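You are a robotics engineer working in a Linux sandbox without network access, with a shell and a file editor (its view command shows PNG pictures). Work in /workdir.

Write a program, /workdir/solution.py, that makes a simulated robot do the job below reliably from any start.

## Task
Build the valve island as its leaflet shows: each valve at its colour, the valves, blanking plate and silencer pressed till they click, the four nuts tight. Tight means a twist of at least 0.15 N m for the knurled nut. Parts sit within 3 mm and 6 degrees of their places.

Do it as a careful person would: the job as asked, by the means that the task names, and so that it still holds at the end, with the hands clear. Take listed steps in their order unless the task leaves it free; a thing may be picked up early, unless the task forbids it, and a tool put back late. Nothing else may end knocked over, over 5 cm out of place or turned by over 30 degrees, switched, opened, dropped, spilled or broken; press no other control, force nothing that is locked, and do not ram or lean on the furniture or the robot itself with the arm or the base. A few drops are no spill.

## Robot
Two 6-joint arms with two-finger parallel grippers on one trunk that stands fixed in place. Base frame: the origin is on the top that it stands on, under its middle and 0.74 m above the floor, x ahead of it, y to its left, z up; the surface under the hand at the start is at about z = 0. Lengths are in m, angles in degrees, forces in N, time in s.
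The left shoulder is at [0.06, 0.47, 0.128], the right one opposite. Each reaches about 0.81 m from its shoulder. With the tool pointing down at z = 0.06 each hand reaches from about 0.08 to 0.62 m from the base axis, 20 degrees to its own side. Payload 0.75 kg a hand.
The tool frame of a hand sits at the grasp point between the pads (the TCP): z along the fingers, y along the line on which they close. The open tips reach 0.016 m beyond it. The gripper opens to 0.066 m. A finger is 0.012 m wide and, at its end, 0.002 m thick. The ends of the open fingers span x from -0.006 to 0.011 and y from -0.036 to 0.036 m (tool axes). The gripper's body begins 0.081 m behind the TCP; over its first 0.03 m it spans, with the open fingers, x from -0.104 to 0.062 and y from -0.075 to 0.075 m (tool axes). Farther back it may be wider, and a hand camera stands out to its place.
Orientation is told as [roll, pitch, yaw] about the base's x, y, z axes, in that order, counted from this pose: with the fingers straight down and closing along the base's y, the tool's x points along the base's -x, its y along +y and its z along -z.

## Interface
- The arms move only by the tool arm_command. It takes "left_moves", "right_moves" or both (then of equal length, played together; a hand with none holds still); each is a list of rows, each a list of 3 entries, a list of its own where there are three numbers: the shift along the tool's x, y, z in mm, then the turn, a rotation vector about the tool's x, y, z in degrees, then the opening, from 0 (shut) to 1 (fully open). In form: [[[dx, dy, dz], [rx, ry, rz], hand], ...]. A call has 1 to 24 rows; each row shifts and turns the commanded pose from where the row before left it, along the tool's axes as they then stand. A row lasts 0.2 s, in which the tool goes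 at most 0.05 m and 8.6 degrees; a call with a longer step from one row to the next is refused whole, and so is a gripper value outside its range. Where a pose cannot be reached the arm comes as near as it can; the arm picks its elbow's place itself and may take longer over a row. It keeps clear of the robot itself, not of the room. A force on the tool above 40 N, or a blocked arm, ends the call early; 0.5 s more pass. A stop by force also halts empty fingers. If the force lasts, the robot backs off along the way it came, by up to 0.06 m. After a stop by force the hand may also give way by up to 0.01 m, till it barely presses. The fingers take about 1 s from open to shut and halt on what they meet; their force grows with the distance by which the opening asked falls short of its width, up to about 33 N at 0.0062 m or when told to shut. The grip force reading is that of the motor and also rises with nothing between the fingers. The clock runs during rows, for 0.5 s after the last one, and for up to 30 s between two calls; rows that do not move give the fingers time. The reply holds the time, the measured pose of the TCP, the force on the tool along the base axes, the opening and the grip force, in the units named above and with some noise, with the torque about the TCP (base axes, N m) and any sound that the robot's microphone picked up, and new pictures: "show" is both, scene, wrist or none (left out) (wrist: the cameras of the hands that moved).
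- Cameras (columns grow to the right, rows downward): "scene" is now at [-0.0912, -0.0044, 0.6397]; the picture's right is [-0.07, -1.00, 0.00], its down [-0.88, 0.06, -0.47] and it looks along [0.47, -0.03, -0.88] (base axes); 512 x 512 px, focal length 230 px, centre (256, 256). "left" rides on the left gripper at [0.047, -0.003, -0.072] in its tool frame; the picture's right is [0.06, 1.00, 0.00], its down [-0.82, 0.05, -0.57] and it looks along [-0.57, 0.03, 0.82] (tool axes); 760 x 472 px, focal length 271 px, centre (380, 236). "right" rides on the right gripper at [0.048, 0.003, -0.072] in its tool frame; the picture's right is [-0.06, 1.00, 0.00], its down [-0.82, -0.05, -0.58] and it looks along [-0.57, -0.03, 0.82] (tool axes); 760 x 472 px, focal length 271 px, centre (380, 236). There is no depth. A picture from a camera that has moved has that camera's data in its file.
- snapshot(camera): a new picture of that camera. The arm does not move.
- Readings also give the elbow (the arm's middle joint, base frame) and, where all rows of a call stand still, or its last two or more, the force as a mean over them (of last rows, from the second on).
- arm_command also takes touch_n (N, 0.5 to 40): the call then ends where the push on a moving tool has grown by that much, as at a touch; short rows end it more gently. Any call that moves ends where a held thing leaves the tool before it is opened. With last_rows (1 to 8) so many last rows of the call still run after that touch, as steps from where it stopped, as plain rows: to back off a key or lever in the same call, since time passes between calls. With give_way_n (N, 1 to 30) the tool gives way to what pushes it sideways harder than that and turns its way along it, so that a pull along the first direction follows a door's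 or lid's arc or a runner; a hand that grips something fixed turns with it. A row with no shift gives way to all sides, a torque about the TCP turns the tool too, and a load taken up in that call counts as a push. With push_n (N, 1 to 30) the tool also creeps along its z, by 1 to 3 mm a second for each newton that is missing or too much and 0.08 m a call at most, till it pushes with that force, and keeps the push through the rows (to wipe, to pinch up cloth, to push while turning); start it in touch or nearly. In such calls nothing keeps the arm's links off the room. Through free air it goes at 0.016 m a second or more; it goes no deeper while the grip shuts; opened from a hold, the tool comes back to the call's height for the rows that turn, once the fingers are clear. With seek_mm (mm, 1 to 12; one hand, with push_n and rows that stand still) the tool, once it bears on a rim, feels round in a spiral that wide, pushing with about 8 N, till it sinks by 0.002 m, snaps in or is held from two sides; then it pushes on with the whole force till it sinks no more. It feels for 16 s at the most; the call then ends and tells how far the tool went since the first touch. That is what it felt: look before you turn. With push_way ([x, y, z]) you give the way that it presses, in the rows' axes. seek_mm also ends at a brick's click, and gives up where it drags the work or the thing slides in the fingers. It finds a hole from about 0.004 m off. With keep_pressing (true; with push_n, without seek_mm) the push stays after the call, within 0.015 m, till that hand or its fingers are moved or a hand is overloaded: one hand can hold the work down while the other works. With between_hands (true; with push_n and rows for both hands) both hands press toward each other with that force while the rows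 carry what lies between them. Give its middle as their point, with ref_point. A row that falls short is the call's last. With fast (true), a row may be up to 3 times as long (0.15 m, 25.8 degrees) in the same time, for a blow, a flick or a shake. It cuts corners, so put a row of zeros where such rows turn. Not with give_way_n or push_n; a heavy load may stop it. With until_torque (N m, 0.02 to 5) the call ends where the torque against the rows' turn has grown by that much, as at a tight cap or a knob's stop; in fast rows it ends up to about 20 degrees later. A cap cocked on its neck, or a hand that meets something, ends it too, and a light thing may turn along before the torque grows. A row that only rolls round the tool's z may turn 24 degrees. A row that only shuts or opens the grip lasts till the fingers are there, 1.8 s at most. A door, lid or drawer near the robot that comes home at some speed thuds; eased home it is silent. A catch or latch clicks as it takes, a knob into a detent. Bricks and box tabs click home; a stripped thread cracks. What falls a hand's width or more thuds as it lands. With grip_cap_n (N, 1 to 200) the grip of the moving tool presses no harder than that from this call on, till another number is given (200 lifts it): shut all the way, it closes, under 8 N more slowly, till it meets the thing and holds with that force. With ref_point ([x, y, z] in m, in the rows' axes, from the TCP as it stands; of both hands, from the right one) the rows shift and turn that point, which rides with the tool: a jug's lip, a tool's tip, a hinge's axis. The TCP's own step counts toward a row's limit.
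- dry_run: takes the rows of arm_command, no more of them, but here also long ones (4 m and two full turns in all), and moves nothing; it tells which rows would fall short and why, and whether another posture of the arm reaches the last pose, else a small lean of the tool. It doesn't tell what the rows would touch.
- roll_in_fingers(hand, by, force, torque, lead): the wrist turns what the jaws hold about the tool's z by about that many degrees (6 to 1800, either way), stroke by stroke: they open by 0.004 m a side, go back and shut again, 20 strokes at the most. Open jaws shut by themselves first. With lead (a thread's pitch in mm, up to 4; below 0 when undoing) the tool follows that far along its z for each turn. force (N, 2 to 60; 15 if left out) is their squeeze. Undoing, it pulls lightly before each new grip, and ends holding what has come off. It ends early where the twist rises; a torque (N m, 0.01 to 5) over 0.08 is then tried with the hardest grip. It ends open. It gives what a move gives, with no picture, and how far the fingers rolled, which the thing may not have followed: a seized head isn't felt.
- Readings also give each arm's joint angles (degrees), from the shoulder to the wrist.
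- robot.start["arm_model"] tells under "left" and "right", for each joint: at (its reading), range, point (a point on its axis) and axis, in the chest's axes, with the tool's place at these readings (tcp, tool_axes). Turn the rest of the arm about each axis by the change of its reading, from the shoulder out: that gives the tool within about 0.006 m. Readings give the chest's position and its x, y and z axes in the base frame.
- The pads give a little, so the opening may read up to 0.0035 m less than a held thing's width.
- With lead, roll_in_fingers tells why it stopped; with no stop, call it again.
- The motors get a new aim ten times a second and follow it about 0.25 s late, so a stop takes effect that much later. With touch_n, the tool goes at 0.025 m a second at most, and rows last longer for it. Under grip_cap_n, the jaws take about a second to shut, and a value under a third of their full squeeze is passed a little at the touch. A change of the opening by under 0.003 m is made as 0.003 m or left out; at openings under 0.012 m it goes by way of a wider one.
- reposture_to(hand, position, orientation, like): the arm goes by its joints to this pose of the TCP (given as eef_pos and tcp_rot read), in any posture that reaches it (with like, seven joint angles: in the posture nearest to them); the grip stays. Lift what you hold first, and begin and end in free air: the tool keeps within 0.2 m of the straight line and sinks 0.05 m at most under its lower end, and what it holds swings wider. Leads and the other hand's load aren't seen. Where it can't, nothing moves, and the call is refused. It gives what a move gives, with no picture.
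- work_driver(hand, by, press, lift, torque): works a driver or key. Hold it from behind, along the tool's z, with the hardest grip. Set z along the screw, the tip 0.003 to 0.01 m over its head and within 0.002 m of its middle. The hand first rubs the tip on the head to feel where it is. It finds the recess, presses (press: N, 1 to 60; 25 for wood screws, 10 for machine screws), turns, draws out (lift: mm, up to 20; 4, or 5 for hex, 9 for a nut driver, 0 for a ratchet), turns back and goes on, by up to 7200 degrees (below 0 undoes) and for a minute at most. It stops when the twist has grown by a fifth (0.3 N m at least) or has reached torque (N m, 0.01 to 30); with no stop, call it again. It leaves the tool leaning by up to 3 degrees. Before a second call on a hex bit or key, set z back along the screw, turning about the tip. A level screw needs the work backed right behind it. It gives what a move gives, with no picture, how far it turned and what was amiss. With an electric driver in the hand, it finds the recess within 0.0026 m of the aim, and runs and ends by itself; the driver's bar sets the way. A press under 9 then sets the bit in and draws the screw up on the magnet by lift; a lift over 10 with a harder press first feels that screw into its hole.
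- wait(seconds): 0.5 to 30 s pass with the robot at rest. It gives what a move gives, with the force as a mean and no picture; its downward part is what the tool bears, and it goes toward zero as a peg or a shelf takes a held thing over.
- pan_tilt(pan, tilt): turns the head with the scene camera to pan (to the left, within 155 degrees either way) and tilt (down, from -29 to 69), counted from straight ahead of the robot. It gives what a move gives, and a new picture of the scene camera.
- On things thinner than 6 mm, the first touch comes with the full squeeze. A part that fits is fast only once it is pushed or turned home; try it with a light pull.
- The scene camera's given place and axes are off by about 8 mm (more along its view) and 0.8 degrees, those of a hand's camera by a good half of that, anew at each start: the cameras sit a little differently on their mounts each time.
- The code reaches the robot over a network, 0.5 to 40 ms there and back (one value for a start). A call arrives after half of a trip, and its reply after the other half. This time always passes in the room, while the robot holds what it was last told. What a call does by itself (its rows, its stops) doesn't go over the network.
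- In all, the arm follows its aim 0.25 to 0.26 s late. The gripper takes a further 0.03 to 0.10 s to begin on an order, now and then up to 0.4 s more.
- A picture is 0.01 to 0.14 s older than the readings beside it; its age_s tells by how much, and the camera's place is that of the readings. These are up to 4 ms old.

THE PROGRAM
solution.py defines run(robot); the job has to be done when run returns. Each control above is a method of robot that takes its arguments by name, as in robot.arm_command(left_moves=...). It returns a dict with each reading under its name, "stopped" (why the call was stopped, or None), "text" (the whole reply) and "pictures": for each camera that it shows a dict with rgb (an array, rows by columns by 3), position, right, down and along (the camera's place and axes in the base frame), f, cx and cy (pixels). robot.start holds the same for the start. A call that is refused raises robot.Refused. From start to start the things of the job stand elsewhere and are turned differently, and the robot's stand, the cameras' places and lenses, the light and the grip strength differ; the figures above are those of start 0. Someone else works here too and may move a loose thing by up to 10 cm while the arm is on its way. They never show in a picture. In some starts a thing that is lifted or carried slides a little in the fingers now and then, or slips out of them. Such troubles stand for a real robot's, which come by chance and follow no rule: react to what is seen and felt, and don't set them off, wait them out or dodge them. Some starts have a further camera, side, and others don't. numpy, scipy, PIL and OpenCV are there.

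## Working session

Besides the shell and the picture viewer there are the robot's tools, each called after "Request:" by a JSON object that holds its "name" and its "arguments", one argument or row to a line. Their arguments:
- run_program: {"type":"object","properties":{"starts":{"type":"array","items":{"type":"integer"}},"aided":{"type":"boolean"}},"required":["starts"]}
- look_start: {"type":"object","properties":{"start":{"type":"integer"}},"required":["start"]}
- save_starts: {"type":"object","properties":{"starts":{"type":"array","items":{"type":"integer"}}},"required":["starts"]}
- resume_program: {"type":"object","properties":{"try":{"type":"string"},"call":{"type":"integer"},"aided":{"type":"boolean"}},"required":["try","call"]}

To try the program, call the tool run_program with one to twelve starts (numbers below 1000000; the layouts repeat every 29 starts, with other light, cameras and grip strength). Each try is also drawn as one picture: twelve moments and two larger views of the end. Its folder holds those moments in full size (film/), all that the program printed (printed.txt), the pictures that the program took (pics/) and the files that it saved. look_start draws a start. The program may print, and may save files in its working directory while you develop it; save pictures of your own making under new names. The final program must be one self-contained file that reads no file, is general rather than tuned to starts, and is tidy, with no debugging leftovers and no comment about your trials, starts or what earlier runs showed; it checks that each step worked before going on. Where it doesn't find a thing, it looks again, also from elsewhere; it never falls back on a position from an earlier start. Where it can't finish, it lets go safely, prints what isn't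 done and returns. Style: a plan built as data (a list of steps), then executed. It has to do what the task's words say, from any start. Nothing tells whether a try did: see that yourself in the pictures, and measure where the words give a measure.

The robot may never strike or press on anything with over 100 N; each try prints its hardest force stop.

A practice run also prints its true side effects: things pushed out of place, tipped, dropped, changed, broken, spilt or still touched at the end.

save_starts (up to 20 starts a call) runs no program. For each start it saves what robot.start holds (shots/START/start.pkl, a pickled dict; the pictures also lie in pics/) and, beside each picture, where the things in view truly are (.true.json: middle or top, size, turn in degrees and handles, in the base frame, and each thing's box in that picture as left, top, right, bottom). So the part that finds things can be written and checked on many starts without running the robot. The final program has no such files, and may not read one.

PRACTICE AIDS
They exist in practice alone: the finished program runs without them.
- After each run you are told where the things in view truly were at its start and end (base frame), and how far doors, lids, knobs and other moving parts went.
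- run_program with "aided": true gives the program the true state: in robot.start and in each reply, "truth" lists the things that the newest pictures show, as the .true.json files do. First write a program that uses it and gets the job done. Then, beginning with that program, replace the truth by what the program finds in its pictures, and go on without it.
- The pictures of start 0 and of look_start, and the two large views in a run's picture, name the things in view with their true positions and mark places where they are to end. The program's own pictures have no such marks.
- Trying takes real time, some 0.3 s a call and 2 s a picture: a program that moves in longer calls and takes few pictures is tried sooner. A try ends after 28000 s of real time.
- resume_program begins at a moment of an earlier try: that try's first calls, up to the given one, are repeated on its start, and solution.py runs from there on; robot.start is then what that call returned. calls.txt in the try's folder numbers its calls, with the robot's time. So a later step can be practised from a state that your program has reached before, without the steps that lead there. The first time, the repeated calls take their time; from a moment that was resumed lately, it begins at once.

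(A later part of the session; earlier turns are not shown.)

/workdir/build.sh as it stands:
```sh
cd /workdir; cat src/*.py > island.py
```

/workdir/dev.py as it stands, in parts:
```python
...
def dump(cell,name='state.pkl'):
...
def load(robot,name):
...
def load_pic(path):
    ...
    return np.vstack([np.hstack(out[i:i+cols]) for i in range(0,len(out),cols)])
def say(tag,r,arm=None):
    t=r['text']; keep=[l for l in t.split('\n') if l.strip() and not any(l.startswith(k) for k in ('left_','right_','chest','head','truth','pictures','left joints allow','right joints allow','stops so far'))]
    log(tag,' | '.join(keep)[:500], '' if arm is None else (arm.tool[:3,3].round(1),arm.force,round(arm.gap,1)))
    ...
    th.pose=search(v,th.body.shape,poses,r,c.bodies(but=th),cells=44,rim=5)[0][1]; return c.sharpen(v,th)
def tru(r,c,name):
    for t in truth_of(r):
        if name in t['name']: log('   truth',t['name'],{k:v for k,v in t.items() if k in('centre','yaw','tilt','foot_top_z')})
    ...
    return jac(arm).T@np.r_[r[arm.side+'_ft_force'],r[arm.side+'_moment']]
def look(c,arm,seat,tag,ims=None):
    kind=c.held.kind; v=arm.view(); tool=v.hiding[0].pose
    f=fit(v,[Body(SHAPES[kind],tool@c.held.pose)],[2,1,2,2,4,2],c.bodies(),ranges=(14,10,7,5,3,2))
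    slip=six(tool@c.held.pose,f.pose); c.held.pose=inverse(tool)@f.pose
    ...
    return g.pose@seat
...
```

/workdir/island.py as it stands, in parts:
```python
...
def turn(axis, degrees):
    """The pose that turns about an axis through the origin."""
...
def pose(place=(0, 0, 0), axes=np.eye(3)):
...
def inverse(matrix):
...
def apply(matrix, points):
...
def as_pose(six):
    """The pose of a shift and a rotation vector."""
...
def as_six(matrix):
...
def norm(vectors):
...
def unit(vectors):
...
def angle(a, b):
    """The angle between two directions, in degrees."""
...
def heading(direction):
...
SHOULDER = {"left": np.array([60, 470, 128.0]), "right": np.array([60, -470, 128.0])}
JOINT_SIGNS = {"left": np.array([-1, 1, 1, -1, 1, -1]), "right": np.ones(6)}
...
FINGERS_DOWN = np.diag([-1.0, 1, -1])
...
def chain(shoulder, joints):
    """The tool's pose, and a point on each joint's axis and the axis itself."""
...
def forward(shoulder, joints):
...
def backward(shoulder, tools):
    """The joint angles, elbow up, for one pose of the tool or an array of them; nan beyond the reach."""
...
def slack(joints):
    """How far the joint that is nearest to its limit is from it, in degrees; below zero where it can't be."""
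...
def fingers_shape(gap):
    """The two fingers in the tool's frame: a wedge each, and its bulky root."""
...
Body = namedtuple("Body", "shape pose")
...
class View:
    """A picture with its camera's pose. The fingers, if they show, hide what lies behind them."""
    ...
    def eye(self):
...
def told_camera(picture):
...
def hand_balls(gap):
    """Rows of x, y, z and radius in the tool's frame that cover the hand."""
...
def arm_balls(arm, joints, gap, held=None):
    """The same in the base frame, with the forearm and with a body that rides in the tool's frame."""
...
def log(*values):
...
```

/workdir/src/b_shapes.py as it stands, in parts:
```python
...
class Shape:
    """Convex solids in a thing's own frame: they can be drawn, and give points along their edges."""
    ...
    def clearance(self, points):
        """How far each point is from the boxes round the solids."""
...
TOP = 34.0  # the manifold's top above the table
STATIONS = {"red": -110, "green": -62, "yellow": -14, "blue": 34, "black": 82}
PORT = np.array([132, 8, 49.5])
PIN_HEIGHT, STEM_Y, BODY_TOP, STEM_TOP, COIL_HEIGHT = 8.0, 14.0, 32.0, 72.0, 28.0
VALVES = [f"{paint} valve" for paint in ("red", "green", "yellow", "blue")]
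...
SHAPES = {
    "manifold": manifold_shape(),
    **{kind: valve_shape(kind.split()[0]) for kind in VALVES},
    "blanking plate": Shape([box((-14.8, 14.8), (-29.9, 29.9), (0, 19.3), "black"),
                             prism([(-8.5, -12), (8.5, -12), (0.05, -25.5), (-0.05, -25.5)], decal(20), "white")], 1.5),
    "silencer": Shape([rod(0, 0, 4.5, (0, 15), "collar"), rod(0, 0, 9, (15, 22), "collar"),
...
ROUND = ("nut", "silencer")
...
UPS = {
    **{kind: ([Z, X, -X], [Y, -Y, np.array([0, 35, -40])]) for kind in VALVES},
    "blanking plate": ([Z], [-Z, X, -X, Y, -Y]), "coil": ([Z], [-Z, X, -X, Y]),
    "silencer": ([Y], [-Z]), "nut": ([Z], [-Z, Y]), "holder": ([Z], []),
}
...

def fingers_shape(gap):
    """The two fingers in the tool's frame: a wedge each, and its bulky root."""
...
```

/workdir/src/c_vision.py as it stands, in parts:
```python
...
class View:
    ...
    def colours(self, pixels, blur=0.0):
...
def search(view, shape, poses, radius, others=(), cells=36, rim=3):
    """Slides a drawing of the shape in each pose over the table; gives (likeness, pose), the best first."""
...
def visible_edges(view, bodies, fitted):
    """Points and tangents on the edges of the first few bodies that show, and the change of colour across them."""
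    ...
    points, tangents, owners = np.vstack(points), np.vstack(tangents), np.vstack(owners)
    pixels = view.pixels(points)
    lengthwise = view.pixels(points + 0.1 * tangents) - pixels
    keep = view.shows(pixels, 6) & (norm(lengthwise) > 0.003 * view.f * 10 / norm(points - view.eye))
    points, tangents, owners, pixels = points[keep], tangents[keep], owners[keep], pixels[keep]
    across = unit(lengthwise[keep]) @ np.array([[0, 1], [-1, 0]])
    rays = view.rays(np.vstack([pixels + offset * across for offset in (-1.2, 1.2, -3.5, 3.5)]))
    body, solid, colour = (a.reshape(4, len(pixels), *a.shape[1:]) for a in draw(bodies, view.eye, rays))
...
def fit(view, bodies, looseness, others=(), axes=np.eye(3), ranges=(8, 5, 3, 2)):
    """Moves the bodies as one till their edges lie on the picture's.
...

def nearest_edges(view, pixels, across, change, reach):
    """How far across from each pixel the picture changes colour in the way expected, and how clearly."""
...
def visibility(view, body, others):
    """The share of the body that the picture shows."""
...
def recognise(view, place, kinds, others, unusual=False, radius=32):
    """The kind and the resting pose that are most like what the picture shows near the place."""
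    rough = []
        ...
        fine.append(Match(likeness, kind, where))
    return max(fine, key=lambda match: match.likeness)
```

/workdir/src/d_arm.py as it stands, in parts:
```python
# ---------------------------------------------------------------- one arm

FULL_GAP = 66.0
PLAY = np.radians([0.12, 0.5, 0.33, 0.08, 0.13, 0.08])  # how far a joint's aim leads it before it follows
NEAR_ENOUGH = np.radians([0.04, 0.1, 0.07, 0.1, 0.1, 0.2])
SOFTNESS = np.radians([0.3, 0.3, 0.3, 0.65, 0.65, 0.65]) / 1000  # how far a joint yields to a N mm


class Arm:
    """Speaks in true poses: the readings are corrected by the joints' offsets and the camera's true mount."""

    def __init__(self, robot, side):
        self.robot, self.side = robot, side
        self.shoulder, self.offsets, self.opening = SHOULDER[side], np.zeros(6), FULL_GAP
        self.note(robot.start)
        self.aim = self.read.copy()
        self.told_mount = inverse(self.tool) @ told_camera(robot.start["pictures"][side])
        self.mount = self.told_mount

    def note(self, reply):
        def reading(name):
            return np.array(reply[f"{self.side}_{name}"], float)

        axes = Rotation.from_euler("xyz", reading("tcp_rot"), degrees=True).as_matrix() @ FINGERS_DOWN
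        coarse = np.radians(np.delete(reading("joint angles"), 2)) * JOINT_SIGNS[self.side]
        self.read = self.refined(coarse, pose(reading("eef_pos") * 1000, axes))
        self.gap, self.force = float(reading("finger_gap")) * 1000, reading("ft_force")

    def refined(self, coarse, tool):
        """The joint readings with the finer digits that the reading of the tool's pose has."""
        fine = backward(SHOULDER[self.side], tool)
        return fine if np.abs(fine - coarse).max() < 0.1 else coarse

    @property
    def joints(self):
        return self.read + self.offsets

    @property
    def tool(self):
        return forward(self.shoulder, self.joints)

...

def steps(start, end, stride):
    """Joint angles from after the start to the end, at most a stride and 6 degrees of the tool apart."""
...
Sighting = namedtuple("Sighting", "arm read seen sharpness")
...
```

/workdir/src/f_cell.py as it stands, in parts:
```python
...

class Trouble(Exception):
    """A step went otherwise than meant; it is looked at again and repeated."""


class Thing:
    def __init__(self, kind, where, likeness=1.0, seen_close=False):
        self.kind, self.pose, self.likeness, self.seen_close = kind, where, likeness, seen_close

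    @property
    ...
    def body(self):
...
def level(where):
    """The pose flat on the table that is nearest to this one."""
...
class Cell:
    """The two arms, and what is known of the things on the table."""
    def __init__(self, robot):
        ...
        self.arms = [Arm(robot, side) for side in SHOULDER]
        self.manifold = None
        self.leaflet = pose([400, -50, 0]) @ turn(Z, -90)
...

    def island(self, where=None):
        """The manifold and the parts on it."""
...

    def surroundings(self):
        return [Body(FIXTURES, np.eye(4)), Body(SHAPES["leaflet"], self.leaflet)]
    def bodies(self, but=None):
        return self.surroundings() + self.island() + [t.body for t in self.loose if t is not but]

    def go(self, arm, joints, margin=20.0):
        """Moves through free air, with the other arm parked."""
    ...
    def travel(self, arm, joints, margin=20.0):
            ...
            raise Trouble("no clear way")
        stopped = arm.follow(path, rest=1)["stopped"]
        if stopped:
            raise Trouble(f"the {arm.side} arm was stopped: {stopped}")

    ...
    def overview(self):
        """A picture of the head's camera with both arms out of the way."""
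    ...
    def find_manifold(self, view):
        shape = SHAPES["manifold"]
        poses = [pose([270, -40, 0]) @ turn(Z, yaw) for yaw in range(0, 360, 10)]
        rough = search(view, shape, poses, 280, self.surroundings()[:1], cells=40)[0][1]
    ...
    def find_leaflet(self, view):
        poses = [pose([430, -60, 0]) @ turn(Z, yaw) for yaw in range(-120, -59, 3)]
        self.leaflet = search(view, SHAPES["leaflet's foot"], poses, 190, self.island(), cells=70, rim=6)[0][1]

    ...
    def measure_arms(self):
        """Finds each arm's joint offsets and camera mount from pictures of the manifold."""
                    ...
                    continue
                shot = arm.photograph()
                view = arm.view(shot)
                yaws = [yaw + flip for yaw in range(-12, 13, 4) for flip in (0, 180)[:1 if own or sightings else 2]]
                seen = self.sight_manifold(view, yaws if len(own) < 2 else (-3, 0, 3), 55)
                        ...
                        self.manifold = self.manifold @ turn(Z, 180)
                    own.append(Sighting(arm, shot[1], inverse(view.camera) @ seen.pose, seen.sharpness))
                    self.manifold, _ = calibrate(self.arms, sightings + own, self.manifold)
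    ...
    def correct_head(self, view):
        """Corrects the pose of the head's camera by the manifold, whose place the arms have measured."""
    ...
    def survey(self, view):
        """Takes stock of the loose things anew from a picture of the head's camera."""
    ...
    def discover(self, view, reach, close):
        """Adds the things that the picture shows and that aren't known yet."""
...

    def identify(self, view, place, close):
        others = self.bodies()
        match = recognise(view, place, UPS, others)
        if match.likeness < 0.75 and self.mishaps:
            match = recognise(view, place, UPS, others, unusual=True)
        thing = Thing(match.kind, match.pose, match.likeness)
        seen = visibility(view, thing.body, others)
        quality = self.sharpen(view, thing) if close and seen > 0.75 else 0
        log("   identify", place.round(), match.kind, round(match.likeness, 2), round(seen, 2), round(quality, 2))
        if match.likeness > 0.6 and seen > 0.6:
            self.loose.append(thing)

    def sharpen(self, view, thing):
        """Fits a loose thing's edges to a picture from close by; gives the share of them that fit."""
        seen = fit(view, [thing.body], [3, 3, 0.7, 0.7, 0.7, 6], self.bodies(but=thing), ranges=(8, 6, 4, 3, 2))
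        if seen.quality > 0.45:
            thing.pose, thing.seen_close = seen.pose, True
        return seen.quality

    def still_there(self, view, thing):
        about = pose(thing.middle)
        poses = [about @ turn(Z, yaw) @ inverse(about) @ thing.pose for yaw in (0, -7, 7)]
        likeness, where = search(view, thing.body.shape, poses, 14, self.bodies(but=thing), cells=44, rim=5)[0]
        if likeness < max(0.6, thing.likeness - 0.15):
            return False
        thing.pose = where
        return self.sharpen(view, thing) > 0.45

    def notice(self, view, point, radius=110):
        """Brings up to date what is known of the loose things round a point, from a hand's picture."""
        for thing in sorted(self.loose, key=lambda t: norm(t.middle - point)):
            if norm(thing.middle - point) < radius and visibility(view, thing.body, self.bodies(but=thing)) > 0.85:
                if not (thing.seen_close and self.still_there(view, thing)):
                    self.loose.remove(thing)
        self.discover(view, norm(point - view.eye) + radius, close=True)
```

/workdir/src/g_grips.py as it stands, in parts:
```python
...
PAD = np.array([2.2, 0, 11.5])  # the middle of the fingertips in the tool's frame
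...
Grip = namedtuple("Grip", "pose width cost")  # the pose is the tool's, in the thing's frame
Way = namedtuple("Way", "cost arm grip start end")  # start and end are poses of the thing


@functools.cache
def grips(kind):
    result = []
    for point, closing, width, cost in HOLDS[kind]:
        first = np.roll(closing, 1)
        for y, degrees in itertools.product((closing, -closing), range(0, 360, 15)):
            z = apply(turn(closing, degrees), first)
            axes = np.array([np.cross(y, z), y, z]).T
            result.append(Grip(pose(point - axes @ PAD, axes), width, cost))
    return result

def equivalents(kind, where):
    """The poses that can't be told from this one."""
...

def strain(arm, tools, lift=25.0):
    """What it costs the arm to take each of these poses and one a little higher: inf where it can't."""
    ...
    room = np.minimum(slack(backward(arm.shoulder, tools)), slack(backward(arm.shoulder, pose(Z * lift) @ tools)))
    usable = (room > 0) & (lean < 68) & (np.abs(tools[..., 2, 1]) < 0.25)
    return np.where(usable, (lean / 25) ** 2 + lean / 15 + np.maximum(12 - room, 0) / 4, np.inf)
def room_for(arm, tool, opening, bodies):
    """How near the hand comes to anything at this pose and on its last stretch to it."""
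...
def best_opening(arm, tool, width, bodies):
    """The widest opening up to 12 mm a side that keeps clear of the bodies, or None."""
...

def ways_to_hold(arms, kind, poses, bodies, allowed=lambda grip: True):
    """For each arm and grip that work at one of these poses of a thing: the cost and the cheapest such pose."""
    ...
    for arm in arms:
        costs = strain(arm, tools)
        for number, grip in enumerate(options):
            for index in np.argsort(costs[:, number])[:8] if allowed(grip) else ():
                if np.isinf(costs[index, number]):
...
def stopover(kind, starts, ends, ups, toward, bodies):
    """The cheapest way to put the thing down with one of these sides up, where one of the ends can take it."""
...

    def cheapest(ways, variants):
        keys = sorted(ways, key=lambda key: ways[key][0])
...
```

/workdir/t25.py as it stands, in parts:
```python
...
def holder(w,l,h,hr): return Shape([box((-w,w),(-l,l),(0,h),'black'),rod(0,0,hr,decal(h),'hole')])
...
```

```bash
cd /workdir
python3 - <<'EOF'
s=open('src/d_arm.py').read()
head='''# ---------------------------------------------------------------- one arm

FULL_GAP = 66.0
NEAR_ENOUGH = np.radians([0.03, 0.1, 0.07, 0.1, 0.1, 0.15])


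class Trouble(Exception):
    """A step went otherwise than meant; it is looked at again and repeated."""


def lag(joints, way):
    """How far weight and friction keep each joint from its aim after a move that way (1, -1, or 0 for midway)."""
    out = norm(chain(0 * Z, joints)[1][3, :2]) / 100 - 4
    middle, play = np.array([[0, -0.87 - 0.29 * out, -0.43, 0, 0, 0], [0.09, 0.64 + 0.15 * out, 0.36, 0.15, 0.14, 0.1]])
    return np.radians(middle + way * play)


class Arm:
    """Speaks in true poses: the readings are corrected by the joints' offsets and the camera's true mount."""

    def __init__(self, robot, side):
        self.robot, self.side = robot, side
        self.shoulder, self.offsets, self.opening = SHOULDER[side], np.zeros(6), FULL_GAP
        self.note(robot.start)
        self.told_mount = inverse(self.tool) @ told_camera(robot.start["pictures"][side])
        self.mount = self.told_mount
        self.relax()

    def note(self, reply):
        def reading(name):
            return np.array(reply[f"{self.side}_{name}"], float)

        axes = Rotation.from_euler("xyz", reading("tcp_rot"), degrees=True).as_matrix() @ FINGERS_DOWN
        coarse = np.radians(np.delete(reading("joint angles"), 2)) * JOINT_SIGNS[self.side]
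        fine = backward(SHOULDER[self.side], pose(reading("eef_pos") * 1000, axes))
        self.read = fine if np.abs(fine - coarse).max() < 0.1 else coarse
        self.gap, self.force = float(reading("finger_gap")) * 1000, reading("ft_force")
        return reply

    @property
    def joints(self):
        return self.read + self.offsets

    @property
    def tool(self):
        return forward(self.shoulder, self.joints)

    def reach(self, tool):
        """The true joint angles for a pose of the tool, or None if the arm can't take it."""
        joints = backward(self.shoulder, tool)
        return joints if slack(joints) > 0 else None

    def raised(self, joints, height):
        """These joint angles with the tool higher: straight up if it can be, else by the shoulder alone."""
        tool = forward(self.shoulder, joints)
        lifted = self.reach(pose(Z * height) @ tool)
        tipped = joints - np.eye(6)[1] * height / max(norm(tool[:3, 3] - self.shoulder), 250)
        return tipped if lifted is None or np.abs(lifted - joints).max() > 1 else lifted

    def command(self, aim):
        """Aims the motors at these readings, which lie close to the present ones."""
        tool = forward(SHOULDER[self.side], aim)
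        turns = Rotation.from_matrix(tool[:3, :3] @ FINGERS_DOWN).as_euler("xyz", degrees=True)
        like = np.insert(np.degrees(aim) * JOINT_SIGNS[self.side], 2, 0)
        try:
            reply = self.robot.reposture_to(hand=self.side, position=(tool[:3, 3] / 1000).tolist(),
                                            orientation=turns.tolist(), like=like.tolist())
        except self.robot.Refused as refusal:
            log("refused", refusal)
            reply = self.send([self.row(aim)] * 1)
        self.aim = aim
        return self.note(reply)

    def relax(self):
        """Stays where it is and stops pressing."""
        self.way = np.zeros(6)
        return self.command(self.read + lag(self.read, 0))

    def send(self, rows, **options):
        return self.note(self.robot.arm_command(**{f"{self.side}_moves": rows}, **options))

    def row(self, aim):
        """The row that takes the commanded pose on to these joint readings."""
        step = as_six(inverse(forward(self.shoulder, self.aim)) @ forward(self.shoulder, aim))
        self.aim = aim
        return [step[:3].tolist(), np.degrees(step[3:]).tolist(), self.opening / FULL_GAP]

    def aim_for(self, joints, last):
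        """The aim that takes the joints from the last true angles to these."""
        moves = np.abs(joints - last) > NEAR_ENOUGH
        self.way = np.where(moves, np.sign(joints - last), self.way)
        return np.where(moves, joints, last) - self.offsets + lag(joints, self.way)

    def follow(self, path, stride=30.0, **options):
        """Goes through true joint angles; gives the last reply."""
        rows = []
        for last, joints in zip([self.joints, *path], path):
            rows += [self.row(aim) for aim in steps(self.aim, self.aim_for(joints, last), stride)]
        rows.append(self.row(self.aim))
        for first in range(0, len(rows), 24):
            reply = self.send(rows[first:first + 24], **options)
            if reply["stopped"]:
                self.relax()
                break
        return reply

    def line(self, goal, spacing=15.0):
        """Joint angles along the straight way to a pose of the tool, as far as the arm can take them."""
        start = self.tool
        six = as_six(inverse(start) @ goal)
        count = max(1, math.ceil(norm(six[:3]) / spacing))
        path = [self.reach(start @ as_pose(six * (index + 1) / count)) for index in range(count)]
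        return [joints for joints in path if joints is not None]

    def nudge(self, goal):
        """A short move to a pose of the tool."""
        joints = backward(self.shoulder, goal)
        if slack(joints) < -3:
            raise Trouble(f"the {self.side} arm is at the end of its reach")
        return self.command(self.aim_for(joints, self.joints))

    def settle(self, goal, within, run_up=0.0, tries=6):
        """Corrects the tool's place till it is that near the goal; with a run-up it comes from above each time."""
        trim = np.zeros(3)
        for attempt in range(tries):
            if run_up and attempt:
                self.nudge(pose(trim + Z * run_up) @ goal)
            self.nudge(pose(trim) @ goal)
            miss = (self.tool - goal)[:3, 3]
            log("      miss", miss)
            if norm(miss * [1, 1, 0.5]) < within:
                return True
            trim = np.clip(trim - 0.5 * miss, -4, 4)
        return False

    def grip(self, opening, **options):
        self.opening = min(opening, FULL_GAP)
        return self.send([self.row(self.aim)] * 3, **options)

    def photograph(self):
        return self.robot.snapshot(camera=self.side)["pictures"][self.side]

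    def view(self):
        return View(self.photograph(), self.tool @ self.mount, Body(fingers_shape(self.gap), self.tool))


'''
s=head+s[s.index('def steps(start'):]
open('src/d_arm.py','w').write(s)
s=open('src/f_cell.py').read()
s=s.replace('''class Trouble(Exception):
    """A step went otherwise than meant; it is looked at again and repeated."""


''','').replace("arm.follow(path, rest=1)","arm.follow(path)").replace("""                shot = arm.photograph()
                view = arm.view(shot)
""","""                view = arm.view()
""").replace("Sighting(arm, shot[1],","Sighting(arm, arm.read,")
s=s.replace("if match.likeness > 0.6 and seen > 0.6:","if match.likeness > 0.68 and seen > 0.6:")
open('src/f_cell.py','w').write(s)
EOF
cat > solution.py <<'EOF'
import sys; sys.path.insert(0,'/workdir')
from dev import *
def run(robot):
    t=time.process_time()
    c=Cell(robot); v=c.overview(); c.find_manifold(v); c.find_leaflet(v)
    c.measure_arms(); v=c.overview(); c.correct_head(v); c.find_leaflet(v); c.survey(v); log('cpu',time.process_time()-t)
    log('shoulders',[a.shoulder for a in c.arms],'manifold',c.manifold[:3,3],heading(c.manifold[:3,0]))
    dump(c)
EOF
sh build.sh
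```

```text
(no output)
```

Request:
{"name": "run_program", "arguments": {
  "starts": [23,13],
  "aided": true
}}

```text
start 23: the program ran to its end; ended at 117 s after 53 calls; force stops 0; side effects: none; picture: runs/025_start23/film.png
truly, at the start (base frame, m): valve manifold middle [0.204, -0.091, 0.025], turned -103.0 degrees; solenoid coil middle [0.393, -0.16, 0.014], turned 45.0 degrees; solenoid coil middle [0.29, -0.352, 0.014], turned -27.0 degrees; solenoid coil middle [0.333, -0.277, 0.014], turned 70.0 degrees; solenoid coil middle [0.054, -0.176, 0.014], turned 89.0 degrees; red valve middle [0.295, 0.29, 0.036], turned -83.0 degrees; knurled nut middle [0.344, 0.137, 0.007], turned -50.0 degrees; green valve middle [0.338, 0.044, 0.036], turned -105.0 degrees; knurled nut middle [0.377, 0.194, 0.007], turned 81.0 degrees; yellow valve middle [0.087, 0.231, 0.015], turned 129.0 degrees; knurled nut middle [0.497, 0.267, 0.007], turned 114.0 degrees; blue valve middle [0.197, 0.258, 0.015], turned -166.0 degrees; knurled nut middle [0.296, 0.403, 0.007], turned 147.0 degrees; silencer middle [0.417, -0.486, 0.009], turned 167.0 degrees; blanking plate middle [0.462, -0.318, 0.01], turned -22.0 degrees; valve island leaflet middle [0.627, -0.026, 0.133], turned -87.0 degrees
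truly, at the end (base frame, m): valve manifold middle [0.204, -0.091, 0.025], turned -103.0 degrees; solenoid coil middle [0.393, -0.16, 0.014], turned 45.0 degrees; solenoid coil middle [0.29, -0.352, 0.014], turned -27.0 degrees; solenoid coil middle [0.333, -0.277, 0.014], turned 70.0 degrees; solenoid coil middle [0.054, -0.176, 0.014], turned 89.0 degrees; red valve middle [0.295, 0.29, 0.036], turned -83.0 degrees; knurled nut middle [0.344, 0.137, 0.007], turned -50.0 degrees; green valve middle [0.338, 0.044, 0.036], turned -105.0 degrees; knurled nut middle [0.377, 0.194, 0.007], turned 81.0 degrees; yellow valve middle [0.087, 0.231, 0.015], turned 129.0 degrees; knurled nut middle [0.497, 0.267, 0.007], turned 114.0 degrees; blue valve middle [0.197, 0.258, 0.015], turned -166.0 degrees; knurled nut middle [0.296, 0.403, 0.007], turned 147.0 degrees; silencer middle [0.417, -0.486, 0.009], turned 167.0 degrees; blanking plate middle [0.462, -0.318, 0.01], turned -22.0 degrees; silencer holder middle [0.38, -0.405, 0.009], turned -90.0 degrees

start 13: the program ran to its end; ended at 112 s after 50 calls; force stops 0; side effects: none; picture: runs/025_start13/film.png
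truly, at the start (base frame, m): valve manifold middle [0.341, -0.094, 0.025], turned -89.0 degrees; solenoid coil middle [0.478, -0.203, 0.014], turned 64.0 degrees; solenoid coil middle [0.32, -0.586, 0.014], turned -166.0 degrees; solenoid coil middle [0.188, -0.253, 0.014], turned 148.0 degrees; solenoid coil middle [0.399, -0.291, 0.014], turned 87.0 degrees; red valve middle [0.114, 0.225, 0.015], turned -78.0 degrees; knurled nut middle [0.464, -0.032, 0.007], turned -132.0 degrees; green valve middle [0.228, 0.04, 0.015], turned -103.0 degrees; knurled nut middle [0.354, 0.252, 0.007], turned -74.0 degrees; yellow valve middle [0.276, 0.341, 0.015], turned 119.0 degrees; knurled nut middle [0.334, 0.141, 0.007], turned 104.0 degrees; blue valve middle [0.269, 0.144, 0.036], turned -103.0 degrees; knurled nut middle [0.511, 0.309, 0.007], turned -137.0 degrees; silencer middle [0.466, -0.479, 0.009], turned 57.0 degrees; blanking plate middle [0.501, -0.401, 0.01], turned 71.0 degrees; valve island leaflet middle [0.636, -0.131, 0.133], turned -84.0 degrees
truly, at the end (base frame, m): valve manifold middle [0.341, -0.094, 0.025], turned -89.0 degrees; solenoid coil middle [0.478, -0.203, 0.014], turned 64.0 degrees; solenoid coil middle [0.32, -0.586, 0.014], turned -166.0 degrees; solenoid coil middle [0.188, -0.253, 0.014], turned 148.0 degrees; solenoid coil middle [0.399, -0.291, 0.014], turned 87.0 degrees; red valve middle [0.114, 0.225, 0.015], turned -78.0 degrees; knurled nut middle [0.464, -0.032, 0.007], turned -132.0 degrees; green valve middle [0.228, 0.04, 0.015], turned -103.0 degrees; knurled nut middle [0.354, 0.252, 0.007], turned -74.0 degrees; yellow valve middle [0.276, 0.341, 0.015], turned 119.0 degrees; knurled nut middle [0.334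, 0.141, 0.007], turned 104.0 degrees; blue valve middle [0.269, 0.144, 0.036], turned -103.0 degrees; knurled nut middle [0.511, 0.309, 0.007], turned -137.0 degrees; silencer middle [0.466, -0.479, 0.009], turned 57.0 degrees; blanking plate middle [0.501, -0.401, 0.01], turned 71.0 degrees; silencer holder middle [0.38, -0.405, 0.009], turned -90.0 degrees
```

```bash
cd /workdir && grep -v "^gauge" runs/025*/out.txt | cut -c16-; tail -qn1 runs/025*/calls.txt
```

```text
3/out.txt:misses [2.8 1.  1.6 1.8 1.6 1.8 2.1 1.3 1.5 1.6 2.5 2.2 1.1 3.2 0.9 1.8 1.2 1.  3.2] [(array([ 1.1 ,  0.19, -0.11, -1.99,  0.31, -1.53]), array([ 46.8,  -2. , -70.6])), (array([ 0.92,  0.39, -0.54, -2.2 , -1.54,  0.44]), array([ 48.6,   4.4, -72.2]))]
3/out.txt:   identify [288. 348.   0.] yellow valve 0.84 1.0 0
3/out.txt:   identify [272. 148.   0.] blue valve 0.78 1.0 0
3/out.txt:   identify [226.  36.   0.] green valve 0.82 1.0 0
3/out.txt:   identify [118. 212.   0.] red valve 0.86 1.0 0
3/out.txt:   identify [ 384. -406.    0.] holder 0.92 1.0 0
3/out.txt:   identify [ 496. -396.    0.] blanking plate 0.88 1.0 0
3/out.txt:   identify [ 328. -582.    0.] coil 0.9 1.0 0
3/out.txt:   identify [ 200. -248.    0.] coil 0.88 1.0 0
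3/out.txt:   identify [ 490. -206.    0.] coil 0.85 1.0 0
3/out.txt:   identify [ 416. -294.    0.] coil 0.87 1.0 0
3/out.txt:   identify [ 476. -474.    0.] silencer 0.86 1.0 0
3/out.txt:   identify [510. 302.   0.] nut 0.81 1.0 0
3/out.txt:   identify [466. -34.   0.] nut 0.83 1.0 0
3/out.txt:   identify [356. 246.   0.] nut 0.79 1.0 0
3/out.txt:   identify [64. 22.  0.] coil 0.77 0.5 0
3/out.txt:   identify [342. 134.   0.] nut 0.79 1.0 0
3/out.txt:cpu 26.187839746
3/out.txt:shoulders [array([ 61.3 , 469.67, 128.  ]), array([  58.7 , -469.67,  128.  ])] manifold [348.76 -98.49   0.  ] -88.74339946015427
3/out.txt:misses [2.6 1.5 2.  1.9 3.1 1.7 2.1 1.4 2.2 1.6 1.  3.6 1.8 3.8 2.  1.3 3.  1.6 1.7 2.2] [(array([ 0.28,  0.38,  0.51, -0.11, -1.33, -0.24]), array([ 51. ,  -5.3, -73.3])), (array([-1.76, -0.52, -0.  ,  6.71, -1.05,  0.15]), array([ 48.7,  -0.7, -72.1]))]
3/out.txt:   identify [ 92. 244.   0.] yellow valve 0.8 1.0 0
3/out.txt:   identify [294. 296.   0.] red valve 0.88 1.0 0
3/out.txt:   identify [338.  52.   0.] green valve 0.73 1.0 0
3/out.txt:   identify [ 382. -400.    0.] holder 0.88 1.0 0
3/out.txt:   identify [ 464. -318.    0.] blanking plate 0.86 1.0 0
3/out.txt:   identify [ 298. -352.    0.] coil 0.89 1.0 0
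3/out.txt:   identify [ 404. -160.    0.] coil 0.84 1.0 0
3/out.txt:   identify [  62. -174.    0.] coil 0.87 1.0 0
3/out.txt:   identify [ 344. -274.    0.] coil 0.87 1.0 0
3/out.txt:   identify [502. 274.   0.] nut 0.87 1.0 0
3/out.txt:   identify [ 422. -480.    0.] silencer 0.89 1.0 0
3/out.txt:   identify [296. 406.   0.] nut 0.81 1.0 0
3/out.txt:   identify [ 22. -90.   0.] blanking plate 0.45 0.75 0
3/out.txt:   identify [376. 198.   0.] nut 0.86 1.0 0
3/out.txt:   identify [344. 140.   0.] nut 0.88 1.0 0
3/out.txt:   identify [  70. -314.    0.] coil 0.38 1.0 0
3/out.txt:   identify [-8. 88.  0.] blanking plate 0.55 1.0 0
3/out.txt:   identify [594. 220.   0.] green valve 0.31 0.59 0
3/out.txt:   identify [564. 516.   0.] silencer 0.64 1.0 0
3/out.txt:   identify [234. 528.   0.] silencer 0.7 0.38 0
3/out.txt:   identify [190. 268.   0.] blue valve 0.82 1.0 0
3/out.txt:   identify [  24. -126.    0.] blanking plate 0.23 0.75 0
3/out.txt:   identify [  38. -226.    0.] green valve 0.19 0.98 0
3/out.txt:   identify [546. 522.   0.] silencer 0.61 1.0 0
3/out.txt:cpu 29.576497478
3/out.txt:shoulders [array([ 59.16, 472.68, 128.  ]), array([  60.84, -472.68,  128.  ])] manifold [208.9  -92.61   0.  ] -103.17780671772691
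50 112.1 s snapshot
53 116.8 s snapshot
```

```bash
cd /workdir && python3 - <<'EOF'
import re
s=open('src/c_vision.py').read()
s=s.replace('''def nearest_edges(view''','''def sweep(view, body, others, frame, shifts, axis, turns):
    """The body's pose, after one of these shifts and turns in the frame, whose edges lie best on the picture's."""
    points, tangents, change = (a[::2] for a in visible_edges(view, [body, *others, *view.hiding], 1))
    if len(points) < 6:
        return body.pose
    across = 1.5 * crosswise(view, points, tangents)
    turned = np.array([frame @ turn(axis, degrees) @ inverse(frame) for degrees in turns])
    shifts = np.asarray(shifts) @ frame[:3, :3].T
    pixels = view.pixels(np.array([apply(motion, points) for motion in turned])[:, None] + shifts[:, None])
    before, after = (view.colours((pixels + side * across).reshape(-1, len(points), 2), 1.2) for side in (-1, 1))
    rise = after - before
    clarity = np.minimum(norm(rise) / ((before + after).mean(2) / 2 + 25), 0.5) * ((rise * change).sum(2) > 0)
    best_turn, best_shift = divmod(clarity.sum(1).argmax(), len(shifts))
    return pose(shifts[best_shift]) @ turned[best_turn] @ body.pose


def crosswise(view, points, tangents):
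    """The directions in the picture that cross these edges."""
    return unit(view.pixels(points + 0.1 * tangents) - view.pixels(points)) @ np.array([[0, 1], [-1, 0]])


def nearest_edges(view''')
s=s.replace('''        pixels = view.pixels(points)
        across = unit(view.pixels(points + 0.1 * tangents) - pixels) @ np.array([[0, 1], [-1, 0]])
''','''        pixels, across = view.pixels(points), crosswise(view, points, tangents)
''')
s=s.replace('''    across = unit(lengthwise[keep]) @ np.array([[0, 1], [-1, 0]])
''','''    across = crosswise(view, points, tangents)
''')
s=s.replace('''    """The kind and the resting pose that are most like what the picture shows near the place."""''','''    """The kinds and resting poses that are most like what the picture shows near the place, the best first."""''')
s=s.replace("    return max(fine, key=lambda match: match.likeness)","    return sorted(fine, key=lambda match: -match.likeness)")
open('src/c_vision.py','w').write(s)

s=open('src/b_shapes.py').read()
s=s.replace("PIN_HEIGHT, STEM_Y, BODY_TOP, STEM_TOP, COIL_HEIGHT = 8.0,","PIN_HEIGHT, STEM_Y, BODY_TOP, STEM_TOP, COIL_HEIGHT = 10.0,")
s=s.replace('''def fingers_shape(gap):''','''@functools.cache
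def island_shape(mounted):
    """The manifold with the parts of these steps on it."""
    parts = [solid._replace(corners=solid.corners + step.seat) for step in mounted for solid in SHAPES[step.kind].solids]
    return Shape(SHAPES["manifold"].solids + parts, 4.0)


def fingers_shape(gap):''')
open('src/b_shapes.py','w').write(s)

s=open('src/f_cell.py').read()
old=s[s.index("    def island(self"):s.index("    def surroundings")]
s=s.replace(old,'''    @property
    def island(self):
        return Body(island_shape(tuple(self.mounted)), self.manifold)

''')
s=s.replace("return self.surroundings() + self.island() + [t.body","return [*self.surroundings(), self.island] + [t.body")
s=s.replace("self.manifold = None","self.manifold = pose([270, -40, 0])")
s=s.replace('''        shape = SHAPES["manifold"]
        poses = [pose([270''','''        shape = self.island.shape
        poses = [pose([270''').replace("190, self.island(),","190, [self.island],")
s=s.replace('''        shape = SHAPES["manifold"]
        rough = search(view, shape, [self.manifold @ turn(Z, yaw) for yaw in (-2''','''        shape = self.island.shape
        rough = search(view, shape, [self.manifold @ turn(Z, yaw) for yaw in (-2''')
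s=s.replace('''        shape = SHAPES["manifold"]
        fits = []''','''        shape = self.island.shape
        fits = []''')
old=s[s.index("    def identify(self"):]
s=s.replace(old,'''    def identify(self, view, place, close):
        others = self.bodies()
        for unusual in (False, True)[:1 + bool(self.mishaps)]:
            matches = recognise(view, place, UPS, others, unusual)
            if visibility(view, Body(SHAPES[matches[0].kind], matches[0].pose), others) < 0.6:
                return
            things = [Thing(match.kind, match.pose, match.likeness) for match in matches[:3 if close else 1]]
            for thing in things if close else ():
                self.sharpen(view, thing, 4)
            best = max(things, key=lambda thing: thing.likeness + thing.quality)
            log("   identify", place.round(), [(t.kind, round(t.likeness, 2), round(t.quality, 2)) for t in things])
            if best.likeness > 0.68 or best.likeness + best.quality > 1.05:
                return self.loose.append(best)

    def sharpen(self, view, thing, radius):
        """Fits the edges of a loose thing, within that radius of where it is thought to be, to a near picture."""
        others, ticks = self.bodies(but=thing), np.arange(-radius, radius + 0.1)
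        turns = [0] if len(equivalents(thing.kind, thing.pose)) > 1 else range(-9, 10, 3)
        where = sweep(view, thing.body, others, pose(thing.middle), [(x, y, 0) for x in ticks for y in ticks], Z, turns)
        seen = fit(view, [Body(thing.body.shape, where)], [2, 2, 0.7, 0.7, 0.7, 4], others, ranges=(5, 3, 2))
        thing.quality = seen.quality
        if seen.quality > 0.4:
            thing.pose = seen.pose

    def notice(self, view, point, radius=95):
        """Brings up to date what is known of the loose things round a point, from a hand's picture."""
        for thing in sorted(self.loose, key=lambda t: norm(t.middle - point)):
            if norm(thing.middle - point) < radius and visibility(view, thing.body, self.bodies(but=thing)) > 0.85:
                before = thing.quality
                if before:
                    self.sharpen(view, thing, 6)
                if thing.quality < max(0.5, before - 0.15):
                    self.loose.remove(thing)
                    self.identify(view, thing.middle * [1, 1, 0], close=True)
        self.discover(view, norm(point - view.eye) + radius, close=True)
''')
s=s.replace('''    def __init__(self, kind, where, likeness=1.0, seen_close=False):
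        self.kind, self.pose, self.likeness, self.seen_close = kind, where, likeness, seen_close
''','''    """A loose part. Its quality tells how well its edges fitted the last near picture; 0 before there was one."""

    def __init__(self, kind, where, likeness=1.0):
        self.kind, self.pose, self.likeness, self.quality = kind, where, likeness, 0.0
''')
open('src/f_cell.py','w').write(s)

s=open('src/g_grips.py').read()
s=s.replace('''            result.append(Grip(pose(point - axes @ PAD, axes), width, cost))
    return result''','''            tool, balls = pose(point - axes @ PAD, axes), hand_balls(min(width + 10, FULL_GAP))
            if (SHAPES[kind].clearance(apply(tool, balls[:, :3])) - balls[:, 3]).min() > 1:
                result.append(Grip(tool, width, cost))
    return result''')
s=s.replace("def ways_to_hold(arms, kind, poses, bodies, allowed=lambda grip: True):","def ways_to_hold(arms, kind, poses, bodies, lift=25.0, lean=68.0):")
s=s.replace("costs = strain(arm, tools)\n","costs = strain(arm, tools, lift, lean)\n").replace("[:8] if allowed(grip) else ():","[:8]:")
s=s.replace("def strain(arm, tools, lift=25.0):","def strain(arm, tools, lift=25.0, most_lean=68.0):").replace("(lean < 68)","(lean < most_lean)")
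old=s[s.index("    def cheapest(ways"):]
s=s.replace(old,'''    def cheapest(ways):
        keys = [key for key in sorted(ways, key=lambda key: ways[key][0])
                if (rests @ options[key[1]].pose)[:, 2, 2].min() < -0.35][:24]
        costs = [strain(arm, poses @ options[number].pose) + ways[arm, number][0] for arm, number in keys]
        return keys, np.array(costs).reshape(len(keys), *poses.shape[:2])

    def first_clear(keys, costs, where):
        for index in np.argsort(costs)[:6]:
            arm, number = keys[index]
            opening = min(options[number].width + 16, FULL_GAP)
            if np.isfinite(costs[index]) and room_for(arm, where @ options[number].pose, opening, bodies) > 3:
                return keys[index]
        return None

    (put_keys, put), (take_keys, take) = cheapest(starts), cheapest(ends)
    if not put_keys or (ends and not take_keys):
        return None
    total = put.min(0) + (take.min(0) if ends else 0) + detour[:, None]
    for flat in np.argsort(total, None)[:600]:
        i, j = np.unravel_index(flat, total.shape)
        if np.isinf(total[i, j]):
            break
        key = first_clear(put_keys, put[:, i, j], poses[i, j])
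        if key and (not ends or first_clear(take_keys, take[:, i, j], poses[i, j])):
            return Way(total[i, j], key[0], options[key[1]], starts[key][1], poses[i, j])
    return None


''')
s=s.replace('''Way = namedtuple("Way", "cost arm grip start end")  # start and end are poses of the thing''','''Way = namedtuple("Way", "cost arm grip start stop")  # poses of the thing; no stop where it goes to its seat''')
open('src/g_grips.py','w').write(s)
EOF
cat > src/h_work.py <<'EOF'
# ---------------------------------------------------------------- the work

class Fitter(Cell):
    """Fetches the parts and puts them on the manifold."""

    def seats(self, step):
        return equivalents(step.kind, self.manifold @ pose(step.seat))

    def next_move(self, step):
        """The part to take for a step, and the way to move it: to its seat, or else to a better place for that."""
        kind, moves = step.kind, []
        ends = ways_to_hold(self.arms, kind, self.seats(step), self.bodies(), step.depth + 12, step.lean)
        if not ends:
            raise Trouble("no hand can reach the seat")
        starts = {thing: ways_to_hold(self.arms, kind, equivalents(kind, thing.pose), self.bodies(but=thing))
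                  for thing in self.loose if thing.kind == kind}
        starts = {thing: ways for thing, ways in starts.items() if ways}
        for thing, ways in starts.items():
            moves += [(thing, Way(cost + ends[key][0], key[0], grips(kind)[key[1]], where, None))
                      for key, (cost, where) in ways.items() if key in ends]
        toward = apply(self.manifold, step.seat)
        for ups, takers in ((UPS[kind][0][:1], ends), (UPS[kind][0] + UPS[kind][1], ends), (UPS[kind][0], {})):
            for thing, ways in starts.items() if not moves else ():
                way = stopover(kind, ways, takers, ups, toward, self.bodies(but=thing))
                moves += [(thing, way)] if way else []
        if not moves:
            raise Trouble(f"no {kind} is in sight and in reach")
        return min(moves, key=lambda move: move[1].cost)

    def fetch(self, step):
        """Gets a part into a hand that can put it on its seat; gives that arm."""
        for _ in range(8):
            thing, way = self.next_move(step)
            log("move", thing.kind, thing.middle.round(), way.arm.side, round(way.cost, 1), way.grip.width,
                "lean", round(angle(-(way.start @ way.grip.pose)[:3, 2], Z)), None if way.stop is None else way.stop[:3, 3].round())
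            thing = self.approach(thing, way)
            if thing:
                self.take(thing, way)
                if way.stop is None:
                    return way.arm
                self.put_down(way.arm, way.stop)
        raise Trouble("the part doesn't get any nearer")

    def hover(self, arm, tool, backs):
        """Goes to a pose behind this one of the tool, as far back as the arm can."""
        for back, rise in backs:
            joints = arm.reach(pose(Z * rise) @ tool @ pose(-Z * back))
            if joints is not None and clearance(arm_balls(arm, joints, arm.opening), self.bodies()) > 4:
                return self.go(arm, joints)
        raise Trouble("there is no room to come near")

    def approach(self, thing, way):
        """Looks at the part from close by; gives it as now seen, or None if the way no longer suits it."""
        way.arm.opening = FULL_GAP
        self.hover(way.arm, way.start @ way.grip.pose, [(65, 0), (45, 25), (45, 0), (20, 25), (0, 25)])
        self.notice(way.arm.view(), thing.middle)
        for seen in self.loose:
            if seen.kind == thing.kind and seen.quality and norm(seen.middle - thing.middle) < 20:
                seen.pose = nearest_equivalent(seen.kind, seen.pose, way.start)
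                tool = seen.pose @ way.grip.pose
                if norm(as_six(inverse(way.start) @ seen.pose)[3:]) < 0.4 and np.isfinite(strain(way.arm, tool, 20)) \
                        and best_opening(way.arm, tool, way.grip.width, self.bodies(but=seen)):
                    return seen
        return None

    def take(self, thing, way):
        arm, grip = way.arm, way.grip
        arm.opening = best_opening(arm, thing.pose @ grip.pose, grip.width, self.bodies(but=thing))
        self.glide(arm, thing.pose @ grip.pose @ pose(-Z * 22))
        before = thing.pose
        self.sharpen(arm.view(), thing, 4)
        log("   near", round(thing.quality, 2), six(before, thing.pose))
        if thing.quality < 0.4:
            thing.quality = 0
            raise Trouble(f"the {thing.kind} is no longer where it was")
        thing.pose = nearest_equivalent(thing.kind, thing.pose, before)
        tool = thing.pose @ grip.pose
        self.glide(arm, tool @ pose(-Z * 4))
        arm.settle(tool, 1.2, tries=4)
        arm.grip(0)
        self.loose.remove(thing)
        self.holder, self.held = arm, Thing(thing.kind, inverse(arm.tool) @ thing.pose)
        self.width = grip.width
        self.check_grip()
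        self.glide(arm, pose(Z * 25) @ arm.tool)
        self.check_grip()
        self.look_at_held(arm.view())

    def glide(self, arm, tool):
        path = arm.line(tool)
        stopped = arm.follow(path, stride=12)["stopped"] if path else "out of reach"
        if stopped:
            raise Trouble(f"the {arm.side} arm was stopped: {stopped}")

    def check_grip(self):
        if not -4 < self.holder.gap - self.width < 3:
            raise Trouble(f"the fingers don't hold the {self.held.kind} as they should")

    def look_at_held(self, view):
        """Measures how the part lies in the fingers."""
        tool, held, others = self.holder.tool, self.held, self.bodies()
        shape, first = held.body.shape, not held.quality
        looseness = [1.5, 1.5, 1.5, 1.5, 2, 1.5] if first else [0.7, 0.3, 0.7, 0.3, 1, 0.3]
        where = tool @ held.pose
        if first:
            where = sweep(view, Body(shape, where), others, tool @ pose(PAD), np.outer(np.arange(-5, 5.1, 0.5), Y), Z, range(-6, 7, 2))
        seen = fit(view, [Body(shape, where)], looseness, others, tool[:3, :3], (5, 3, 2) if first else (3, 2))
        if seen.quality < max(0.55, held.quality - 0.15):
            ticks = np.arange(-10, 10.1)
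            where = sweep(view, Body(shape, where), others, tool @ pose(PAD), [(x, 0, z) for x in ticks for z in ticks], Y, range(-24, 25, 3))
            slid = fit(view, [Body(shape, where)], [1.5, 0.5, 1.5, 0.5, 3, 0.5], others, tool[:3, :3], (5, 3, 2))
            log("   slid?", round(seen.quality, 2), round(slid.quality, 2), six(tool @ held.pose, slid.pose))
            if slid.quality > seen.quality + 0.1:
                seen = slid
        log("   held", round(seen.quality, 2), seen.count, six(tool @ held.pose, seen.pose))
        if seen.quality < 0.35:
            raise Trouble(f"the {held.kind} can't be made out in the fingers")
        held.pose, held.quality = inverse(tool) @ seen.pose, seen.quality

    def carry(self, where):
        """Takes the held part through free air to a pose."""
        joints = self.holder.reach(where @ inverse(self.held.pose))
        if joints is None:
            raise Trouble("the part can't be taken there as it lies in the fingers")
        self.go(self.holder, joints, 15)
        self.check_grip()

    def put_down(self, arm, where):
        self.carry(pose(Z * 20) @ where)
        self.look_at_held(arm.view())
        tool = where @ inverse(self.held.pose)
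        self.glide(arm, pose(Z * 5) @ tool)
        arm.settle(pose(-Z * 1.5) @ tool, 1.5, tries=2)
        thing = Thing(self.held.kind, pose((arm.tool - tool)[:3, 3] * [1, 1, 0]) @ where)
        thing.quality = 0.5
        self.let_go()
        self.loose.append(thing)

    def let_go(self):
        """Opens the fingers as far as there is room, and draws them back."""
        arm = self.holder
        arm.grip(best_opening(arm, arm.tool, self.width, self.bodies()) or self.width + 6)
        self.held = None
        for back, rise in ((60, 0), (45, 15), (25, 25), (0, 25)):
            tool = pose(Z * rise) @ arm.tool @ pose(-Z * back)
            if arm.reach(tool) is not None:
                return self.glide(arm, tool)

    def look_at_island(self, view, wide):
        """The island's pose as a hand's picture shows it."""
        carried = [Body(self.held.body.shape, self.holder.tool @ self.held.pose)] if self.held else []
        seen = fit(view, [self.island], [3, 3, 3, 1, 1, 1], carried, ranges=(12, 8, 5, 3, 2) if wide else (6, 4, 3, 2))
        log("   island", round(seen.quality, 2), seen.count, six(self.manifold, seen.pose))
        if seen.quality < 0.5:
            raise Trouble("the manifold is no longer where it was")
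        self.manifold = level(seen.pose)
        return seen.pose

    def line_up(self, step, seat):
        """Brings the held part just over its seat, by the hand's pictures; gives the seat's pose."""
        arm = self.holder
        for attempt in range(4):
            view = arm.view()
            self.look_at_held(view)
            seat = nearest_equivalent(step.kind, self.look_at_island(view, not attempt) @ pose(step.seat), seat)
            entry = seat @ pose(Z * (step.depth + 4))
            miss = as_six(inverse(entry) @ arm.tool @ self.held.pose)
            log("   rel", six(entry, arm.tool @ self.held.pose))
            if norm(miss[:2]) < 0.8 and abs(miss[2]) < 4 and norm(miss[3:]) < 0.03:
                break
            tool = entry @ inverse(self.held.pose)
            if miss[2] > 10:
                self.glide(arm, pose(Z * 6) @ tool)
            else:
                arm.nudge(pose(Z * 6) @ tool)
            arm.settle(tool, 0.6, run_up=6)
            self.check_grip()
        return seat

    def push(self, arm, force, rows=3, **options):
        """Presses straight down with that force; tells whether a click was heard."""
        reply = arm.send([arm.row(arm.aim)] * rows, push_n=force, push_way=(-Z @ arm.tool[:3, :3]).tolist(), **options)
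        say("   push", reply, arm)
        return "snap" in reply["text"]
EOF
cat > src/z_log.py <<'EOF'


def log(*values):
    with open("out.txt", "a") as file:
        print(*values, file=file)


def six(a, b):
    s = as_six(inverse(a) @ b)
    return np.r_[s[:3], np.degrees(s[3:])].round(2)


def say(tag, r, arm=None):
    skip = ('left_', 'right_', 'chest', 'head', 'truth', 'pictures', 'left joints allow', 'right joints allow', 'stops so far')
    keep = [l for l in r['text'].split('\n') if l.strip() and not l.startswith(skip)]
    log(tag, ' | '.join(keep)[:600], '' if arm is None else (arm.tool[:3, 3].round(1).tolist(), arm.force.tolist(), round(arm.gap, 1)))
EOF
python3 - <<'EOF'
s=open('/workdir/src/g_grips.py').read()
s=s.replace('''def strain(arm''','''def nearest_equivalent(kind, where, like):
    """The pose that can't be told from this one and is turned most nearly as the other is."""
    if kind not in ROUND:
        return where
    return where @ turn(Z, heading(where[:3, :3].T @ like[:3, 0]))


def strain(arm''')
open('/workdir/src/g_grips.py','w').write(s)
s=open('/workdir/dev.py').read()
s=s[:s.index('def say(')]+s[s.index('def tru('):s.index('def look(')]
s+='''
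VIEWS=[]
def record(c):
    import copy
    old=Arm.view; ov=Cell.overview
    def state(): return dict(manifold=c.manifold,leaflet=c.leaflet,mounted=list(c.mounted),loose=[copy.copy(t) for t in c.loose],held=copy.copy(c.held))
    def keep(v,side,gap):
        with open('views.pkl','ab') as f: pickle.dump(dict(side=side,camera=v.camera,f=v.f,gap=gap,tool=v.hiding[0].pose if v.hiding else None,sum=int(v.rgb.sum()),**state()),f)
        VIEWS.append(1); log('#view',len(VIEWS)-1,side); return v
    Arm.view=lambda self: keep(old(self),self.side,self.gap)
    Cell.overview=lambda self: keep(ov(self),'scene',0)
def recorded(run):
    rows=[]
    with open(run+'/views.pkl','rb') as f:
        while True:
            try: rows.append(pickle.load(f))
            except EOFError: break
    files=sorted(glob.glob(run+'/pics/*.png'),key=lambda p:int(os.path.basename(p).split('_')[0]))[-len(rows):]
    for r,p in zip(rows,files): r['path']=p
    return rows
def replay(row):
    p=load_pic(row['path']); assert int(p['rgb'].sum())==row['sum'],row['path']
    v=View(p,row['camera'],None if row['tool'] is None else Body(fingers_shape(row['gap']),row['tool']))
    c=Fitter.__new__(Fitter); c.mishaps=0
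    import copy,types
    for k in ('manifold','leaflet','mounted','loose','held'): setattr(c,k,copy.deepcopy(row[k]))
    c.holder=types.SimpleNamespace(tool=row['tool'])
    return c,v
Step=namedtuple('Step','name kind seat depth lean') if not hasattr(I,'Step') else I.Step
def valve(col): return Step(col,col+' valve',(STATIONS[col],0,TOP),PIN_HEIGHT,31)
def coil(col): return Step(col,'coil',(STATIONS[col],STEM_Y,TOP+BODY_TOP),STEM_TOP-BODY_TOP,31)
def nut(col): return Step(col,'nut',(STATIONS[col],STEM_Y,TOP+BODY_TOP+COIL_HEIGHT),12,1)
def fitter(robot,path):
    c=load(robot,path); c.__class__=Fitter
    for t in c.loose: t.quality=getattr(t,'quality',0)
    record(c); return c
def over_seat(c,step):
    arm=c.fetch(step)
    seats=c.seats(step); tools=np.array(seats)@inverse(c.held.pose)
    costs=strain(arm,tools,step.depth+12)+[0 if room_for(arm,t,c.width+8,c.bodies())>1.5 else 99 for t in tools]
    seat=seats[int(np.argmin(costs))]
    c.carry(pose(Z*(step.depth+22))@seat)
    return arm,c.line_up(step,seat)
def height(c,seat): return six(seat,c.holder.tool@c.held.pose)
'''
open('/workdir/dev.py','w').write(s)
EOF
cat > solution.py <<'EOF'
import sys; sys.path.insert(0,'/workdir')
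from dev import *
def run(robot):
    c=fitter(robot,'/workdir/runs/025_start23/state.pkl')
    step=valve('green'); arm,seat=over_seat(c,step)
    c.push(arm,6); log(height(c,seat)); c.push(arm,30,10); log(height(c,seat)); say('relax',arm.relax(),arm)
    c.let_go(); c.mounted.append(step); log(robot.wait(seconds=.5)['text'][:20])
    step=coil('green'); arm,seat=over_seat(c,step)
    c.push(arm,5); log(height(c,seat)); say('relax',arm.relax(),arm)
    c.let_go(); c.mounted.append(step)
    step=nut('green'); arm,seat=over_seat(c,step)
    dump(c)
EOF
sh build.sh
```

```text
(no output)
```

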